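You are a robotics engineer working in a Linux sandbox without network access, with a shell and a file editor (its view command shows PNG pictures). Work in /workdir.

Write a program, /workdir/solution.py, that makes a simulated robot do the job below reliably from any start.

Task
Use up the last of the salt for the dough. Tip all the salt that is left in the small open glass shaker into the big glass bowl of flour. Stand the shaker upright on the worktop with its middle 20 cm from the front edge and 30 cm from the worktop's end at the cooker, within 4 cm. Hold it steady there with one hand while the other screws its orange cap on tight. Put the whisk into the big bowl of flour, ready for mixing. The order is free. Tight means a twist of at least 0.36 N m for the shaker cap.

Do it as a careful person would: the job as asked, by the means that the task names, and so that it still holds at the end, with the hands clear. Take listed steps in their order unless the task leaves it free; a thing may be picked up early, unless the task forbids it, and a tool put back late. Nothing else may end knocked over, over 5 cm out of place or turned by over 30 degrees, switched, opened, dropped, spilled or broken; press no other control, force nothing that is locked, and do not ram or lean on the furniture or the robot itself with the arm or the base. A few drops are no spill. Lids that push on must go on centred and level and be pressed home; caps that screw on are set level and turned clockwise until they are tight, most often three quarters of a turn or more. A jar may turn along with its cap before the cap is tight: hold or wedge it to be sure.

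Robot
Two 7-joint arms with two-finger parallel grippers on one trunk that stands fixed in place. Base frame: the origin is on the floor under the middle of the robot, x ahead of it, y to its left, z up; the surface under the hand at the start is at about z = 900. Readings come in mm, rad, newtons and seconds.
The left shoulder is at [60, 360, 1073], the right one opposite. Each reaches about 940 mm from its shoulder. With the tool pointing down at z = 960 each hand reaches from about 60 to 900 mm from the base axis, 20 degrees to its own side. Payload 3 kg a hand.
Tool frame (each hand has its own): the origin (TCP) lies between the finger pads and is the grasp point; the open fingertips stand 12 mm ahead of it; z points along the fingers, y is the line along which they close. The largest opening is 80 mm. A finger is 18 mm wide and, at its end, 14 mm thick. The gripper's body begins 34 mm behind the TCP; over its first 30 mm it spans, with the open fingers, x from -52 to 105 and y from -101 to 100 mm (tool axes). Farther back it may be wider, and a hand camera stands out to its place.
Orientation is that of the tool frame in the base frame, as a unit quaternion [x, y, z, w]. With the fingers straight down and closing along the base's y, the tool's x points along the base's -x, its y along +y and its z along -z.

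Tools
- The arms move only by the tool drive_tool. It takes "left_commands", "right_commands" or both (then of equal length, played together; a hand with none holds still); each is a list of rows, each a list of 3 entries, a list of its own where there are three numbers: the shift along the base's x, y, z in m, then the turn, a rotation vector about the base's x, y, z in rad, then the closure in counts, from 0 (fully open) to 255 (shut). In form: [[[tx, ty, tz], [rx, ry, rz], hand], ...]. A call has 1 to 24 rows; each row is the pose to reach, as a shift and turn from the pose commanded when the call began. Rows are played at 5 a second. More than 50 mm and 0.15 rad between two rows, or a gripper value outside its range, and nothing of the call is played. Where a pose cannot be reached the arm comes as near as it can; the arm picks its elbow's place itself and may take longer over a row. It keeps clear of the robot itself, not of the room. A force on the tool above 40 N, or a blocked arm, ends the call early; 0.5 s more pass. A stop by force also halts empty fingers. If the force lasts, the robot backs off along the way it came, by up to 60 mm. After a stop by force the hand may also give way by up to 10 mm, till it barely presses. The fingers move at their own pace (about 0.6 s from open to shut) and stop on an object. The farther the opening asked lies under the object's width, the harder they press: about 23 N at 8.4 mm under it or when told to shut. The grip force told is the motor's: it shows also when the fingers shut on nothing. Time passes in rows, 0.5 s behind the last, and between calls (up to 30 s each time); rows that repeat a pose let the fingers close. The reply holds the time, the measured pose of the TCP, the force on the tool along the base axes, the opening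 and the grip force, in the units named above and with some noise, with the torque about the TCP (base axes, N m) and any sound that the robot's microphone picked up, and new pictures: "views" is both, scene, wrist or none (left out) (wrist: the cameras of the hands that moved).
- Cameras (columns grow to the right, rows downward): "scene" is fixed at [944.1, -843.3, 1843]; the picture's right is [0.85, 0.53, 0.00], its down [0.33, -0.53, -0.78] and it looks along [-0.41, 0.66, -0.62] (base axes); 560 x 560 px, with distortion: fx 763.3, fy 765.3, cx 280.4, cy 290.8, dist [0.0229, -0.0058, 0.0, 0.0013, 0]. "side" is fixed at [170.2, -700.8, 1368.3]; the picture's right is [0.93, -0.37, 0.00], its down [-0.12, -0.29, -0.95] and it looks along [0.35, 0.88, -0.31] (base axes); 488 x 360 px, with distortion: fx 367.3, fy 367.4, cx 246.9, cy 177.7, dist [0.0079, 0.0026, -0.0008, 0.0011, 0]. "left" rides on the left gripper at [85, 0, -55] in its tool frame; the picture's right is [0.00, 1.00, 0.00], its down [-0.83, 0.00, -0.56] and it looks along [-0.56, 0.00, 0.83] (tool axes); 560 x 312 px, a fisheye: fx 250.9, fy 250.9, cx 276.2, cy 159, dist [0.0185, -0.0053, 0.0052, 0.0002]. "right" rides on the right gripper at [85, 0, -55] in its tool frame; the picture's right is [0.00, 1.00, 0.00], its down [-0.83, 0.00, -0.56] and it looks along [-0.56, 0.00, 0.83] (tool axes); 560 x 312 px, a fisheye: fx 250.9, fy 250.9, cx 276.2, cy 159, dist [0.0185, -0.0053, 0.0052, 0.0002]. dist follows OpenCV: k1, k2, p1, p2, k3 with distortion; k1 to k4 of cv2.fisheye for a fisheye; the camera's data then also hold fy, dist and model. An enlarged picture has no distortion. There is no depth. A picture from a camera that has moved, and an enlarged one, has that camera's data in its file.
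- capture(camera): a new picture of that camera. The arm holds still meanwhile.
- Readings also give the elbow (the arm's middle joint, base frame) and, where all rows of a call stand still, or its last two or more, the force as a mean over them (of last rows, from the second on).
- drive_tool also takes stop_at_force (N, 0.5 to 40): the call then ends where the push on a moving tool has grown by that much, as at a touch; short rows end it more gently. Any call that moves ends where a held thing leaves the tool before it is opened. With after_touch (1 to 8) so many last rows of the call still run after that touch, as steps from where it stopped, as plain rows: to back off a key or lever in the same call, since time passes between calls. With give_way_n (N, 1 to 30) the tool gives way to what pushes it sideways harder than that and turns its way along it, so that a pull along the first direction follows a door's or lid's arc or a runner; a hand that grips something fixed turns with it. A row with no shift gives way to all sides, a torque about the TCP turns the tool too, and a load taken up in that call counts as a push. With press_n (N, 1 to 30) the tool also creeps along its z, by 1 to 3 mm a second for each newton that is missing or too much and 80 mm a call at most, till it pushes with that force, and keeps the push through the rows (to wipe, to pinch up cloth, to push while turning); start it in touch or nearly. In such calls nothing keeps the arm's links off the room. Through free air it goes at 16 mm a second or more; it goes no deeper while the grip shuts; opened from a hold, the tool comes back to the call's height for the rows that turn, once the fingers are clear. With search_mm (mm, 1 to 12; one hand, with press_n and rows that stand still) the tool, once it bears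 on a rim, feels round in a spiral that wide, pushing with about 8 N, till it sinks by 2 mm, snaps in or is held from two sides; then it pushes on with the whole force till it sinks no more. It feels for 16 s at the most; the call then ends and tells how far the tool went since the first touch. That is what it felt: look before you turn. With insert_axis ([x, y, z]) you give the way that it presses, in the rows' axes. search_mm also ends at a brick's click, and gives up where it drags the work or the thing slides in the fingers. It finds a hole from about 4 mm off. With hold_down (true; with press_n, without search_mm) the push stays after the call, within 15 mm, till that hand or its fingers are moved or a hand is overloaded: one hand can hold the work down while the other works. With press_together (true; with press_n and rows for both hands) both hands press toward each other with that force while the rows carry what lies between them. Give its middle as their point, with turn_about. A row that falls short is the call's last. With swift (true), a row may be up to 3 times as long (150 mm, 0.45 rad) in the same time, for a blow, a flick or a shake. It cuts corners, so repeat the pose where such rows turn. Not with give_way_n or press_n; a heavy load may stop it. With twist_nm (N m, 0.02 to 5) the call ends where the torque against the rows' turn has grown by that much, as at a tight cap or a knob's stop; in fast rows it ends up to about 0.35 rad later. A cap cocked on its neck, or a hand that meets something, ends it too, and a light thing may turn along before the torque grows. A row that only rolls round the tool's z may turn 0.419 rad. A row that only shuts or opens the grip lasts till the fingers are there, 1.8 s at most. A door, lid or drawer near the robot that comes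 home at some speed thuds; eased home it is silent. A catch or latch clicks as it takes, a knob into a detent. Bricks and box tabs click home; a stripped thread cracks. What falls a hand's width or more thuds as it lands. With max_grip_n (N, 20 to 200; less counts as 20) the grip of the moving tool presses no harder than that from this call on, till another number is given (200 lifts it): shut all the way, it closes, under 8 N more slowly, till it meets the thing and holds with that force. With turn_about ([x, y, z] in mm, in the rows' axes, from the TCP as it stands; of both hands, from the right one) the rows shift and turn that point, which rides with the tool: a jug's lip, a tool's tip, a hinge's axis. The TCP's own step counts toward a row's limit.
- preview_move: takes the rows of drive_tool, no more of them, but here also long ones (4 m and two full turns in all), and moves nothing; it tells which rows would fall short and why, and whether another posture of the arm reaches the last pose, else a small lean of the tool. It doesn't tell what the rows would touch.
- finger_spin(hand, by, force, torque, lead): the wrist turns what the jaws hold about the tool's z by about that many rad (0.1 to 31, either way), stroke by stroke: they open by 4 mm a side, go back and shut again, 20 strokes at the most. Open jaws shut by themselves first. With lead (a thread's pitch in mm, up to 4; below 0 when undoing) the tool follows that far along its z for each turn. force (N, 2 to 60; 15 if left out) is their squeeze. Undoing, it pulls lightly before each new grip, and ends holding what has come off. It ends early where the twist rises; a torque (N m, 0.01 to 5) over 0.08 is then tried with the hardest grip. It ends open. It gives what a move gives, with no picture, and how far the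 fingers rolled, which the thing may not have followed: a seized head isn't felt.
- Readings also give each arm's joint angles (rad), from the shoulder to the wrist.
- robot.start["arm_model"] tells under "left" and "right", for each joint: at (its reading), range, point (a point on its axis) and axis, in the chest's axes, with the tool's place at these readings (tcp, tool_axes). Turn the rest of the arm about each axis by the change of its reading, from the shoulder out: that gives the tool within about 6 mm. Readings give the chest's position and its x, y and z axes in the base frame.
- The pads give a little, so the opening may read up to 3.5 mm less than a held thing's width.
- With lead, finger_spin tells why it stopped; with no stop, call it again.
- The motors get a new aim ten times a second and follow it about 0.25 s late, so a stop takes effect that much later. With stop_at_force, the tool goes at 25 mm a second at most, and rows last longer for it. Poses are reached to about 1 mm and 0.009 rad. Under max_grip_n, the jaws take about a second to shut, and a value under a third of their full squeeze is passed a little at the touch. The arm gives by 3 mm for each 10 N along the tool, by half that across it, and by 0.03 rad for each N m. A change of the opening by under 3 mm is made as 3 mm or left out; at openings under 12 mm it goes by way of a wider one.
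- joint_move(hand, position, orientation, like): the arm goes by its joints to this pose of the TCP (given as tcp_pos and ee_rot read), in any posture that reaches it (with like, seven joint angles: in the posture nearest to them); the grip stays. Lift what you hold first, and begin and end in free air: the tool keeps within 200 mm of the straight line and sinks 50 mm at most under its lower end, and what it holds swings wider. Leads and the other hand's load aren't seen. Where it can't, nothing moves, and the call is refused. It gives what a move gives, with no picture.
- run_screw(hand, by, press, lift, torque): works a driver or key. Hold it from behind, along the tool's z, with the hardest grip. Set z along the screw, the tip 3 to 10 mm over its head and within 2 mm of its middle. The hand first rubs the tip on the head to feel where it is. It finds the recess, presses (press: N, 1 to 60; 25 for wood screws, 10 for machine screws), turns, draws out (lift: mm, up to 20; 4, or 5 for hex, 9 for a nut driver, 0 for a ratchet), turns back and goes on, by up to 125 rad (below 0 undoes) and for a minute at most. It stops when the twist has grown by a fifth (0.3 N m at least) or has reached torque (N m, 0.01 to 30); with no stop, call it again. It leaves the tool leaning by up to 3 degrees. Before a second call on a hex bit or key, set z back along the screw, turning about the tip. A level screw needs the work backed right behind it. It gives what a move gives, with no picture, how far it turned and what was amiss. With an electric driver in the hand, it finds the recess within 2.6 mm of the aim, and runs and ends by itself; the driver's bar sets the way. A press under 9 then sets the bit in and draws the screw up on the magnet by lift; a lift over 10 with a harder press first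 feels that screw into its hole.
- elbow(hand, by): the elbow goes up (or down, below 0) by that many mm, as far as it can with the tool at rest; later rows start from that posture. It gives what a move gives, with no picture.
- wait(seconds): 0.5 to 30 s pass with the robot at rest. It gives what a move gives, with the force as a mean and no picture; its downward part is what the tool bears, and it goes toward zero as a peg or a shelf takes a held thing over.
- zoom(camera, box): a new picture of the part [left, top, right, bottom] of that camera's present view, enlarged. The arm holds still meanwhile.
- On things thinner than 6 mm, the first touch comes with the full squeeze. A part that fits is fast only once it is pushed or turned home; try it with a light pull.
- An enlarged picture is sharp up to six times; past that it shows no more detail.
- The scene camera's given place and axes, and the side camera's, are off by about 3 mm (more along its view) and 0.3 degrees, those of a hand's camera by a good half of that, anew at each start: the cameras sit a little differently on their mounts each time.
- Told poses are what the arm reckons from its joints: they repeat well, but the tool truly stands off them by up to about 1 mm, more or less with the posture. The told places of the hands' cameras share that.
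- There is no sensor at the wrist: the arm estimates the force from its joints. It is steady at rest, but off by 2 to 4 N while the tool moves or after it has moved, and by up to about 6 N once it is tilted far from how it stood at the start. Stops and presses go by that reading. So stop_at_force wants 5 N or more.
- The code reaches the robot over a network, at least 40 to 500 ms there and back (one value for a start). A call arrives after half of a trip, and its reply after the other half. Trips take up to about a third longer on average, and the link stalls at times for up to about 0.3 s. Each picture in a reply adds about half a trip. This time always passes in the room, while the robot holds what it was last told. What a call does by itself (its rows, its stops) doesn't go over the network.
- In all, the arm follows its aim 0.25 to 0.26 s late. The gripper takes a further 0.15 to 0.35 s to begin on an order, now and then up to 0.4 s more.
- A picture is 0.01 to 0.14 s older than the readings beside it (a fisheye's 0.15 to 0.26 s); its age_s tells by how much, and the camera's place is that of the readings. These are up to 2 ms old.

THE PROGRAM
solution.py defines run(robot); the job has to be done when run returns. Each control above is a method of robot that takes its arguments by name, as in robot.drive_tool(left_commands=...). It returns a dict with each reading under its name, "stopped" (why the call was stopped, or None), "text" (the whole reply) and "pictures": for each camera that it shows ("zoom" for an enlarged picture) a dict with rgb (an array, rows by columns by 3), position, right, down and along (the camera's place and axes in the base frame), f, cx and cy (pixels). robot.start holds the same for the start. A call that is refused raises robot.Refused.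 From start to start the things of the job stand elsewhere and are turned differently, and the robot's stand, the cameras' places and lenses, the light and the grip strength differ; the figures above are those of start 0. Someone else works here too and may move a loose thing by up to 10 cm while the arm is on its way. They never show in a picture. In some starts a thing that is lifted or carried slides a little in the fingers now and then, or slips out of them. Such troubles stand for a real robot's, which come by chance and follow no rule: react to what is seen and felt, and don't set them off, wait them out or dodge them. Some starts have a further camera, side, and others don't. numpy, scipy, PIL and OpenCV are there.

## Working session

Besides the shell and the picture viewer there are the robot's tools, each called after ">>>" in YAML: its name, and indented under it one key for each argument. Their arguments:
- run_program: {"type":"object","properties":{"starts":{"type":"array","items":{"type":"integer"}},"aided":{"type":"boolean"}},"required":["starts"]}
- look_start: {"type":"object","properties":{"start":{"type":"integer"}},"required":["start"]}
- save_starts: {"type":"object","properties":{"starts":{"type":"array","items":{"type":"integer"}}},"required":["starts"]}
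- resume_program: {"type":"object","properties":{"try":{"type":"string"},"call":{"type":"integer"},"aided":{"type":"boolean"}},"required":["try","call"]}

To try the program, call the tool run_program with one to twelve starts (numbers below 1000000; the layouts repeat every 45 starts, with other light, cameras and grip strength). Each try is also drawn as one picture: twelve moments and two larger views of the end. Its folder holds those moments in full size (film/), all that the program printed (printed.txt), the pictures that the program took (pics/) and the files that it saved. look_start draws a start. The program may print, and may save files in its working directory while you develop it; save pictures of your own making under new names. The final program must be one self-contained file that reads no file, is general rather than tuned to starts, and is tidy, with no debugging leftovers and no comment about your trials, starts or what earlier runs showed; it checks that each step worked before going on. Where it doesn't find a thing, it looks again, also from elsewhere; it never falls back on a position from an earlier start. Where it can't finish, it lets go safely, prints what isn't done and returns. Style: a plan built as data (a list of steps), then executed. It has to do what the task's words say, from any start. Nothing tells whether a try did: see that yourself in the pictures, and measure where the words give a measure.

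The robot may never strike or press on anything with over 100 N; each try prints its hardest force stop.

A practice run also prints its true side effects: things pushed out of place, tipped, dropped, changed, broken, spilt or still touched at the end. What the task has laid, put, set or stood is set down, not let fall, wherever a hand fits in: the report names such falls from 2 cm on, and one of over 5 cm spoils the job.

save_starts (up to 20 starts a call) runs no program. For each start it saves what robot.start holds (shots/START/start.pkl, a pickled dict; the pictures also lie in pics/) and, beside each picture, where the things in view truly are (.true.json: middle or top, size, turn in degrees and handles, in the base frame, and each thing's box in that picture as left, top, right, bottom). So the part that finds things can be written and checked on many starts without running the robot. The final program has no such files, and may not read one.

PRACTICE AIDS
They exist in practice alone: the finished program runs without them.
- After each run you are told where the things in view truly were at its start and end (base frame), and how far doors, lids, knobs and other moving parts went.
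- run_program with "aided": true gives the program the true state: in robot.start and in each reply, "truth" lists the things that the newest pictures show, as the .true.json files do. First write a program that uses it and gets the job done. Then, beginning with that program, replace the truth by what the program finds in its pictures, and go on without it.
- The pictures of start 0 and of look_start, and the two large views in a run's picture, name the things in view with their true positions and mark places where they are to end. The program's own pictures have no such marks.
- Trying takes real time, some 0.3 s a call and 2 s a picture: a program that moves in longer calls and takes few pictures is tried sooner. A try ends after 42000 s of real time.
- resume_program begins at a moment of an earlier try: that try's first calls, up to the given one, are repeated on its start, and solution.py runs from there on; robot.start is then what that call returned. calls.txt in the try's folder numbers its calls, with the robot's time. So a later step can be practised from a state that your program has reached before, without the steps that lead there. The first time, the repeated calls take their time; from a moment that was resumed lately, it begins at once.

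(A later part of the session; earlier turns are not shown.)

>>> run_program:
  starts: [1,0,2]
  aided: true

```text
start 1: the program ran to its end; ended at 181 s after 89 calls; force stops 1, the hardest at 42 N; side effects: salt shaker tipped; picture: runs/016_start1/film.png
truly, at the start (base frame, mm): salt shaker middle [727.0, -159.0, 949.0], turned 73.0 degrees; glass mixing bowl middle [590.0, 70.0, 959.0], turned -90.0 degrees; worktop front top [525.0, 300.0, 900.0], turned -90.0 degrees; whisk middle [559.0, 451.0, 922.0], turned -40.0 degrees
truly, at the end (base frame, mm): salt shaker middle [624.0, -444.0, 921.0], turned 176.0 degrees; glass mixing bowl middle [590.0, 70.0, 959.0], turned -90.0 degrees; worktop front top [525.0, 300.0, 900.0], turned -90.0 degrees; whisk middle [590.0, 94.0, 992.0], turned -111.0 degrees
truly, parts that move: kitchen scale tare button slides from 0 (shut) to 2 (open) mm: -0 at the start, -0 to -0 on the way, -0 at the end; top baking unit drawer slides from 0 (shut) to 475 (open) mm: 0 at the start, 0 to 0 on the way, 0 at the end; second baking unit drawer slides from 0 (shut) to 475 (open) mm: 0 at the start, 0 to 0 on the way, 0 at the end; cooker front left knob turns from 180 (shut) to 0 (open) degrees: 180 at the start, 180 to 180 on the way, 180 at the end; right baking cupboard door turns from 0 (shut) to 108 (open) degrees: 0 at the start, 0 to 0 on the way, 0 at the end
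While trying to tip the salt into the bowl: the shaker is not seen in the hand.
While letting go: the right hand did not reach its pose.
While trying to tip the salt into the bowl: the right hand did not reach its pose.
While letting go: the right hand was stopped: stopped in row 16 (right hand): the force on the tool passed its limit at 42 N (the readings are from after the stop); the commanded pose is now the measured one.
While trying to tip the salt into the bowl: the shaker is no longer in its place.
NOT done: tip the salt into the bowl.
NOT done: stand the shaker in its place and screw its cap on.

start 0: the program ran to its end; ended at 239 s after 137 calls; force stops 0; side effects: salt shaker is still touched; salt shaker/cap is still touched; picture: runs/016_start0/film.png
truly, at the start (base frame, mm): salt shaker middle [738.0, -44.0, 949.0], turned -180.0 degrees; glass mixing bowl middle [454.0, 34.0, 959.0], turned 171.0 degrees; worktop front top [475.0, 300.0, 900.0], turned -90.0 degrees; whisk middle [445.0, 413.0, 922.0], turned 154.0 degrees; kitchen scale tare button middle [652.0, 146.0, 919.0], slid to -0.0 (shut 0.0, open 2.0)
truly, at the end (base frame, mm): salt shaker middle [555.0, -163.0, 949.0], turned 174.0 degrees; glass mixing bowl middle [454.0, 34.0, 959.0], turned 171.0 degrees; worktop front top [475.0, 300.0, 900.0], turned -90.0 degrees; whisk middle [445.0, 413.0, 922.0], turned 154.0 degrees; shaker cap middle [434.0, -152.0, 1131.0], turned -91.0 degrees; top baking unit drawer middle [584.0, -138.0, 771.0], slid to 0.0 (shut 0.0, open 475.0); kitchen scale tare button middle [652.0, 146.0, 919.0], slid to -0.0 (shut 0.0, open 2.0); second baking unit drawer middle [584.0, -138.0, 629.0], slid to 0.0 (shut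 0.0, open 475.0); butter chunk middle [862.0, -305.0, 921.0]; butter chunk middle [857.0, -367.0, 920.0]; egg yolk middle [934.0, -136.0, 912.0]; butter chunk middle [915.0, -295.0, 922.0]; egg yolk middle [939.0, -173.0, 912.0]; butter chunk middle [897.0, -340.0, 917.0]; butter plate middle [900.0, -341.0, 912.0], turned -90.0 degrees; yolk bowl middle [962.0, -152.0, 933.0], turned -20.0 degrees
truly, parts that move: kitchen scale tare button slides from 0 (shut) to 2 (open) mm: -0 at the start, -0 to -0 on the way, -0 at the end; top baking unit drawer slides from 0 (shut) to 475 (open) mm: 0 at the start, 0 to 0 on the way, 0 at the end; second baking unit drawer slides from 0 (shut) to 475 (open) mm: 0 at the start, 0 to 0 on the way, 0 at the end; cooker front left knob turns from 180 (shut) to 0 (open) degrees: 180 at the start, 180 to 180 on the way, 180 at the end
While trying to stand the shaker in its place and screw its cap on: the right hand was stopped: stopped in row 4 (left hand): the arm was blocked (arm near the other arm); the commanded pose is now the measured one.
While letting go: the left hand did not reach its pose.
While trying to stand the shaker in its place and screw its cap on: no hand can get at the cap.
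While trying to stand the shaker in its place and screw its cap on: the shaker's mouth is not seen from the capping hand.
While letting go: the left hand did not reach its pose.
While trying to put the whisk into the bowl: the left hand did not reach its pose.
While letting go: the left hand did not reach its pose.
While trying to put the whisk into the bowl: the left hand did not reach its pose.
While letting go: the left hand did not reach its pose.
While trying to put the whisk into the bowl: the left hand did not reach its pose.
While letting go: the left hand did not reach its pose.
NOT done: stand the shaker in its place and screw its cap on.
NOT done: put the whisk into the bowl.

start 2: the program ran to its end; ended at 283 s after 147 calls; force stops 0; side effects: none; picture: runs/016_start2/film.png
truly, at the start (base frame, mm): salt shaker middle [703.0, 35.0, 949.0], turned -103.0 degrees; glass mixing bowl middle [494.0, 160.0, 959.0], turned 178.0 degrees; worktop front top [525.0, 350.0, 900.0], turned -90.0 degrees; whisk middle [491.0, 435.0, 922.0], turned 35.0 degrees; shaker cap middle [480.0, -100.0, 911.0], turned -90.0 degrees
truly, at the end (base frame, mm): salt shaker middle [594.0, -102.0, 949.0], turned -107.0 degrees; glass mixing bowl middle [494.0, 160.0, 959.0], turned 178.0 degrees; worktop front top [525.0, 350.0, 900.0], turned -90.0 degrees; whisk middle [502.0, 191.0, 994.0], turned -109.0 degrees
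truly, parts that move: kitchen scale tare button slides from 0 (shut) to 2 (open) mm: -0 at the start, -0 to -0 on the way, -0 at the end; top baking unit drawer slides from 0 (shut) to 475 (open) mm: 0 at the start, 0 to 0 on the way, 0 at the end; cooker front left knob turns from 180 (shut) to 0 (open) degrees: 180 at the start, 180 to 180 on the way, 180 at the end; right baking cupboard door turns from 0 (shut) to 108 (open) degrees: 0 at the start, 0 to 0 on the way, 0 at the end
```

```bash
cd /workdir && sed -n '/== take_shaker/,/no longer/p' runs/016_start1/log.txt | cut -c1-175 | head -48
```

```text
== take_shaker
    -> choose shaker right [ 602.6 -168.2  963. ] [100.   8.] [-0.2  0.4 -0.2  1.6  1.3  2.1  1.1] room 93
  [26] t40.5 drive_tool right n6 [602.5, -169.2, 1210.0] F[1.2, 0.5, 1.4] w70.2 
  [27] t45.6 joint_move right n0 [637.1, -363.9, 1210.3] F[-0.5, 1.6, -0.7] w70.2 
  [28] t47.4 drive_tool right n3 [637.0, -363.5, 1210.2] F[-0.4, 1.8, -0.7] w80.0 
  [29] t49.6 drive_tool right n7 [615.9, -242.1, 1062.9] F[1.0, -0.9, -0.7] w80.0 
  [30] tNone zoom right
        TRUE salt shaker ([602.0, -167.0, 949.0], 0, 73.0)
    -> sight_shaker Sighting(point=array([ 601.7, -170.1,  998. ]), azimuth=0.0)
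  [31] tNone zoom right
GRAIN before 14.79482650756836
  [32] t52.0 drive_tool right n4 [614.2, -244.0, 987.9] F[-1.1, 0.7, 0.4] w80.0 
  [33] t57.0 drive_tool right n21 [601.7, -169.7, 963.8] F[0.8, -0.3, 1.8] w80.0 stop_at_force=9
  [34] t59.0 drive_tool right n3 [601.7, -169.8, 963.7] F[0.4, -0.6, 1.8] w43.0 
== pour
  [35] tNone zoom right
        TRUE salt shaker ([601.0, -167.0, 949.0], 0, 73.0)
    -> ring_in_hand (array([30.6, -0.2, -0.9]), array([ 1. , -0. , -0.2]))
  [36] t62.2 drive_tool right n10 [601.6, -169.9, 1138.9] F[1.8, -1.0, -1.6] w34.8 
  [37] t65.2 drive_tool right n11 [618.0, 61.3, 1140.5] F[0.3, -0.4, 0.1] w34.8 
  [38] tNone capture left
        TRUE salt shaker ([619.0, 65.0, 1087.0], 2, 54.0)
    -> sight_bowl [587.6  69.3 900. ]
  [39] t71.2 drive_tool right n24 [619.7, 60.8, 1140.1] F[-2.0, 1.8, -2.6] w34.8 
  [40] t75.0 drive_tool right n15 [618.3, 61.4, 1139.9] F[-1.0, 0.4, -1.2] w34.4 
  [41] t77.3 wait 
  [42] t82.7 drive_tool right n23 [618.4, 60.9, 1139.9] F[0.0, -0.9, -1.6] w34.4 
== stand_shaker
  [43] tNone zoom right
        TRUE salt shaker ([619.0, 65.0, 1086.0], 2, 54.0)
While trying to tip the salt into the bowl: the shaker is not seen in the hand.
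  [44] t84.6 drive_tool left n3 [479.9, 329.9, 1374.8] F[0.0, -0.5, 0.6] w80.0 
  [45] t85.9 drive_tool left n3 [479.9, 329.9, 1374.8] F[0.1, -0.6, 0.6] w80.0 
  [46] t90.1 drive_tool right n17 [601.2, -169.7, 1140.1] F[-0.4, 1.2, 0.9] w34.4 
  [47] t93.3 drive_tool right n12 [603.4, -170.5, 990.7] F[-5.5, -5.4, 38.5] w34.2 
While letting go: the right hand did not reach its pose.
== bring_shaker
== take_shaker
    -> choose shaker right [ 601.7 -170.1  963. ] [100.   8.] [-0.2  0.4 -0.2  1.6  1.3  2.1  1.1] room 95
  [48] t96.2 drive_tool right n11 [635.6, -365.8, 1195.0] F[-0.2, 0.1, -0.4] w34.2 
While trying to tip the salt into the bowl: the right hand did not reach its pose.
  [49] t97.6 drive_tool left n3 [479.7, 329.9, 1374.7] F[-0.7, -0.3, -0.8] w80.0 
  [50] t99.0 drive_tool left n3 [479.7, 329.9, 1374.7] F[-0.6, -0.3, -0.8] w80.0 
  [51] t102.4 drive_tool right n13 [601.3, -169.6, 1194.9] F[-0.3, 0.7, -1.9] w34.0 
  [52] t106.4 drive_tool right n16 [602.7, -170.3, 990.3] F[0.5, 0.6, 3.3] w34.2  STOP stopped in row 16 (right hand): the force on the tool passed its limit at 42 N (the read
While letting go: the right hand was stopped: stopped in row 16 (right hand): the force on the tool passed its limit at 42 N (the readings are from after the stop); the comman
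== bring_shaker
== take_shaker
```

```bash
cd /workdir && sed -n '/== set_cap/,/== take_whisk/p' runs/016_start2/log.txt | grep -v "n3 " | cut -c1-165 | head -60
```

```text
== set_cap
    -> carry [ 593.6  -98.7 1000.3] [-59.3  64.8] room 13
  [76] t140.0 drive_tool left n22 [569.0, -57.1, 1042.9] F[0.6, -1.9, 1.1] w41.4 
  [77] tNone zoom left
        TRUE shaker cap ([569.0, -57.0, 1037.0], 0, 175.0)
    -> cap_in_hand (array([ 0.8, -0.9, -3.8]), array([ 0.4, -0. , -0.9]))
  [78] tNone zoom left
  [79] t142.5 drive_tool left n8 [594.5, -100.6, 1019.3] F[-0.9, -0.9, 0.3] w41.4 
  [80] t143.5 drive_tool left n2 [594.6, -100.5, 1019.3] F[-0.8, -1.0, 0.3] w41.4 
  [81] t147.2 drive_tool left n15 [594.3, -100.7, 1000.2] F[-1.9, 0.1, 3.9] w41.4 stop_at_force=5
== screw_cap
    -> stroke_range (np.float64(-0.33161255787892263), np.float64(-1.1693705988362009))
  [83] t150.9 drive_tool left n7 [594.9, -99.5, 1000.0] F[-1.4, -1.8, 0.6] w54.5 
  [85] t156.8 drive_tool left n12 [594.7, -99.8, 1000.0] F[-1.8, -3.6, 0.5] w41.9 twist_nm=0.55
stroke False None 0.02
  [87] t160.6 drive_tool left n8 [594.6, -100.0, 1000.1] F[-0.5, -1.6, 1.5] w53.8 
  [89] t165.4 drive_tool left n12 [594.5, -100.6, 1000.0] F[-2.5, -3.1, 0.7] w41.9 twist_nm=0.55
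stroke False None 0.01
  [91] t168.8 drive_tool left n7 [594.7, -100.0, 1000.3] F[0.2, -1.3, 0.7] w53.8 
  [93] t173.8 drive_tool left n12 [594.3, -100.1, 1000.0] F[-1.1, -3.6, -0.3] w41.6 twist_nm=0.55
stroke False None 0.1
  [95] t177.4 drive_tool left n7 [594.3, -99.9, 1000.1] F[-0.6, -1.5, 1.0] w53.6 
  [97] t182.2 drive_tool left n12 [594.6, -100.0, 999.8] F[-2.8, -3.2, 0.9] w41.4 twist_nm=0.55
stroke False None 0.01
  [99] t185.8 drive_tool left n7 [594.8, -99.9, 999.9] F[-0.5, -1.6, 0.1] w54.3 
  [101] t190.9 drive_tool left n12 [594.6, -100.3, 999.7] F[-0.9, -3.2, 0.7] w41.4 twist_nm=0.55
stroke False None 0.06
  [103] t194.3 drive_tool left n7 [595.3, -100.4, 1000.9] F[0.9, -1.1, 0.5] w54.5 
  [105] t199.5 drive_tool left n12 [594.2, -100.4, 1000.5] F[2.4, -3.7, 1.0] w41.6 twist_nm=0.55
stroke False None 0.04
  [107] t203.1 drive_tool left n8 [594.8, -100.1, 1000.4] F[-0.9, -1.3, 0.5] w53.6 
  [109] t208.1 drive_tool left n12 [594.2, -99.9, 1000.0] F[0.2, -3.6, 3.3] w41.9 twist_nm=0.55
stroke False None 0.02
  [111] t211.8 drive_tool left n7 [594.8, -100.0, 999.6] F[-0.2, -1.7, 0.0] w53.8 
  [113] t215.7 drive_tool left n12 [595.5, -100.1, 999.8] F[0.6, -1.7, 0.8] w41.9 twist_nm=0.55 STOP stopped in row 5 (left hand): the torque grew by the amount aske
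stroke False stopped in row 5 (left hand): the torque grew by the amount asked; the commanded pose is now the measured one -0.31
  [115] t218.7 drive_tool left n4 [594.7, -99.7, 1000.2] F[0.2, -2.7, -0.2] w53.8 
  [117] t222.3 drive_tool left n5 [594.3, -99.9, 1000.2] F[-3.0, -0.7, 1.0] w41.4 
stroke True None 0.66
== leave_shaker
  [119] t225.9 drive_tool left n7 [594.4, -99.6, 1110.2] F[-0.5, -2.3, -0.3] w54.3 
  [121] t230.1 drive_tool right n10 [605.7, -171.9, 1057.5] F[3.3, 0.1, -0.2] w79.8 
  [122] t232.5 drive_tool right n9 [636.7, -369.4, 1210.6] F[3.4, 0.5, 0.2] w79.8 
  [123] t235.1 joint_move right n0 [429.7, -399.8, 1350.7] F[1.8, 0.9, 0.5] w79.8 
== check_cap
  [124] tNone zoom left
        TRUE salt shaker ([594.0, -102.0, 949.0], 0, -107.0)
        TRUE shaker cap ([594.0, -102.0, 991.0], 0, 180.0)
    -> sight_cap Sighting(point=array([ 594.6, -100.8, 1002. ]), azimuth=0.0)
== take_whisk
```

```bash
cd /workdir && sed -n '/== take_cap/,/== take_whisk/p' runs/016_start0/log.txt | grep -v "n3 " | cut -c1-150 | sed -n '8,75p'
```

```text
  [55] t97.6 drive_tool right n6 [429.8, -400.9, 1350.0] F[-0.6, 0.3, 1.0] w80.0 
  [56] t100.6 joint_move left n0 [339.6, -222.7, 1210.2] F[-0.7, 0.4, 1.1] w80.0 
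  [58] t103.8 drive_tool left n7 [426.8, -149.5, 1056.7] F[-2.1, 0.4, 1.2] w80.0 
  [59] tNone zoom left
    -> sight_cap Sighting(point=array([ 430.4, -151.4,  921.5]), azimuth=0.0)
  [60] t105.5 drive_tool left n4 [430.6, -151.0, 962.0] F[-0.7, 1.6, 0.1] w80.0 
  [61] tNone zoom left
    -> sight_cap Sighting(point=array([ 430.2, -151.5,  921.5]), azimuth=0.0)
  [63] t110.0 drive_tool left n10 [430.7, -151.9, 917.9] F[-0.9, 2.5, 0.3] w58.0 stop_at_force=7
  [65] tNone zoom left
        TRUE shaker cap ([431.0, -152.0, 911.0], 0, -90.0)
    -> cap_in_hand (array([ 2.2,  1.3, -2.8]), array([ 0.6, -0. , -0.8]))
  [66] t115.0 drive_tool left n10 [430.6, -151.9, 1087.5] F[-1.1, 1.4, 1.2] w41.4 
== hold_shaker
    -> choose shaker right [ 555.  -162.6  957. ] [100.   4.] [-0.2  0.2 -0.2  1.8  1.3  2.1  1. ] room 69
  [67] t117.5 joint_move right n0 [590.1, -359.2, 1209.7] F[-4.6, 2.2, -2.9] w80.0 
  [69] t120.8 drive_tool right n7 [567.2, -236.6, 1056.6] F[-2.7, 2.3, -2.0] w80.0 
  [70] tNone zoom right
        TRUE shaker cap ([431.0, -152.0, 1079.0], 2, -91.0)
    -> sight_shaker Sighting(point=array([ 555.7, -162.9,  998. ]), azimuth=0.0)
  [71] t122.4 drive_tool right n4 [569.0, -237.4, 1001.0] F[-5.3, 3.8, -2.9] w80.0  STOP stopped in row 4 (left hand): the arm was blocked (arm near t
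While trying to stand the shaker in its place and screw its cap on: the right hand was stopped: stopped in row 4 (left hand): the arm was blocked (arm
  [72] t123.2 drive_tool left n6 [430.7, -151.8, 1099.0] F[-2.1, 1.3, 0.5] w41.4 
While letting go: the left hand did not reach its pose.
== bring_shaker
== take_cap
  [73] t126.0 drive_tool right n11 [602.5, -434.8, 1209.7] F[-3.2, 4.0, -2.7] w80.0 
  [74] t128.4 joint_move right n0 [497.3, -200.1, 1375.2] F[-1.7, 1.5, -1.5] w80.0 
  [75] tNone capture right
        TRUE shaker cap ([431.0, -152.0, 1090.0], 2, -91.0)
    -> sight_cap None
  [76] t130.3 drive_tool right n5 [530.8, -39.6, 1289.4] F[-1.8, 0.9, -0.8] w80.0 
  [77] tNone capture right
  [78] tNone zoom right
        TRUE shaker cap ([430.0, -152.0, 1090.0], 2, -91.0)
    -> sight_cap None
  [79] t133.0 drive_tool right n7 [619.8, -290.3, 1250.2] F[-1.3, 1.1, -0.8] w80.0 
  [80] tNone capture right
        TRUE shaker cap ([431.0, -152.0, 1090.0], 2, -91.0)
  [81] tNone zoom right
    -> sight_cap None
  [82] t135.6 drive_tool right n7 [399.9, -280.1, 1375.3] F[-1.9, 1.1, -1.5] w80.0 
  [83] tNone capture right
        TRUE shaker cap ([430.0, -152.0, 1090.0], 2, -91.0)
    -> sight_cap None
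  [84] t137.3 drive_tool right n4 [430.1, -400.3, 1349.3] F[-1.5, 0.8, -1.2] w80.0 
  [85] t139.3 drive_tool left n7 [342.5, -225.7, 1209.4] F[-0.4, 1.3, 1.0] w41.4 
  [86] t142.2 joint_move left n0 [569.9, 170.3, 1290.3] F[-0.4, -0.2, 1.2] w41.4 
  [87] tNone capture left
        TRUE shaker cap ([572.0, 170.0, 1282.0], 22, 51.0)
  [88] tNone zoom left
    -> sight_cap Sighting(point=array([ 974.2, -178. ,  921.5]), azimuth=0.0)
While trying to stand the shaker in its place and screw its cap on: no hand can get at the cap.
  [89] t153.9 drive_tool left n24 [552.3, 129.4, 1289.8] F[-0.5, 2.4, 0.1] w41.4 
  [90] t157.5 drive_tool left n15 [430.5, -151.5, 1290.3] F[-0.9, 1.5, 0.6] w41.4 
  [91] t163.0 drive_tool left n24 [430.6, -152.6, 944.5] F[0.2, -0.5, 0.6] w41.4 
  [92] t164.0 drive_tool left n2 [431.2, -151.2, 930.0] F[0.1, 2.2, 0.2] w41.4 
  [93] t165.7 drive_tool left n7 [430.6, -151.6, 921.1] F[-1.1, 2.1, 1.3] w41.4 stop_at_force=5 STOP stopped in row 6 (left hand): the force on the to
  [95] t170.1 drive_tool left n11 [343.3, -225.4, 1210.1] F[-1.8, 1.9, 0.5] w55.4 
  [96] t172.5 joint_move left n0 [480.0, 330.4, 1374.9] F[0.3, 1.0, 1.6] w55.4 
== bring_shaker
== take_cap
  [100] t178.6 drive_tool right n6 [498.2, -200.0, 1375.0] F[-1.0, 0.9, -1.5] w80.0 
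  [101] tNone capture right
  [102] tNone zoom right
    -> sight_cap Sighting(point=array([ 428.8, -151.1,  921.5]), azimuth=0.0)
    -> choose cap left [ 428.8 -151.1  917.3] [40. 55.] [ 1.3  0.5 -0.   1.1 -0.6  1.8 -1.2] room 14
  [103] t181.1 drive_tool right n6 [430.0, -400.2, 1349.5] F[-1.1, 0.0, -1.9] w80.0 
```

```bash
cd /workdir && ls && wc -l src/*.py && cat mk.sh && cat src/const.py
```

```text
mk.sh
mont.py
off.py
ov.py
pics
runs
shots
sm.sh
solution.py
src
start0
t1.py
t2.py
t3.py
t4.py
t5.py
t6.py
t7.py
tab.py
   54 src/body.py
   32 src/const.py
   92 src/core.py
   52 src/dev.py
   30 src/e1.py
   37 src/e2.py
   16 src/e3.py
   29 src/e4.py
   24 src/e5.py
  504 src/job.py
  121 src/rig.py
   64 src/rig0.py
  264 src/see.py
   64 src/view.py
 1383 total
#!/bin/bash
cd /workdir
cat src/const.py src/core.py src/view.py src/see.py src/body.py src/rig.py src/job.py > solution.py
[ "$1" = final ] || cat src/dev.py $1 >> solution.py
python3 -c "import solution" && wc -l solution.py
"""Empty the salt shaker into the bowl of flour, stand it in its place, screw its cap on, put the whisk in the bowl.

Lengths are in mm and angles in rad, in the robot's base frame. Things are found with the cameras on the hands.
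"""
import functools
from collections import namedtuple

import cv2
import numpy as np
from scipy import ndimage, optimize, spatial
from scipy.spatial.transform import Rotation

DEG = np.pi / 180
UP = np.array([0.0, 0.0, 1.0])

# The job: the shaker's place, measured from the worktop's front edge and from its end at the cooker.
PLACE_FROM_FRONT, PLACE_FROM_END, PLACE_TOLERANCE = 200.0, 300.0, 40.0
TIGHT_NM = 0.36

# The things.
TOP = 900.0
BOWL_RADIUS, RIM = 130.5, TOP + 118.0
SHAKER_RADIUS, RING_RADIUS, SHAKER_HEIGHT = 22.0, 16.5, 98.0
MOUTH = TOP + SHAKER_HEIGHT
CAP_RADIUS, CAP_HEIGHT, CAP_OVERLAP = 21.0, 21.5, 15.0
CAP_PROFILE = [(0, 18.5), (-0.3, 19.6), (-0.9, 20.4), (-1.7, 20.85)] + [
    (depth, CAP_RADIUS) for depth in np.linspace(-2.6, -CAP_HEIGHT, 12)]
HANDLE_RADIUS, HANDLE_LENGTH, WHISK_LENGTH = 12.5, 115.0, 273.0


class Trouble(Exception):
    """A step did not go as it should."""
```

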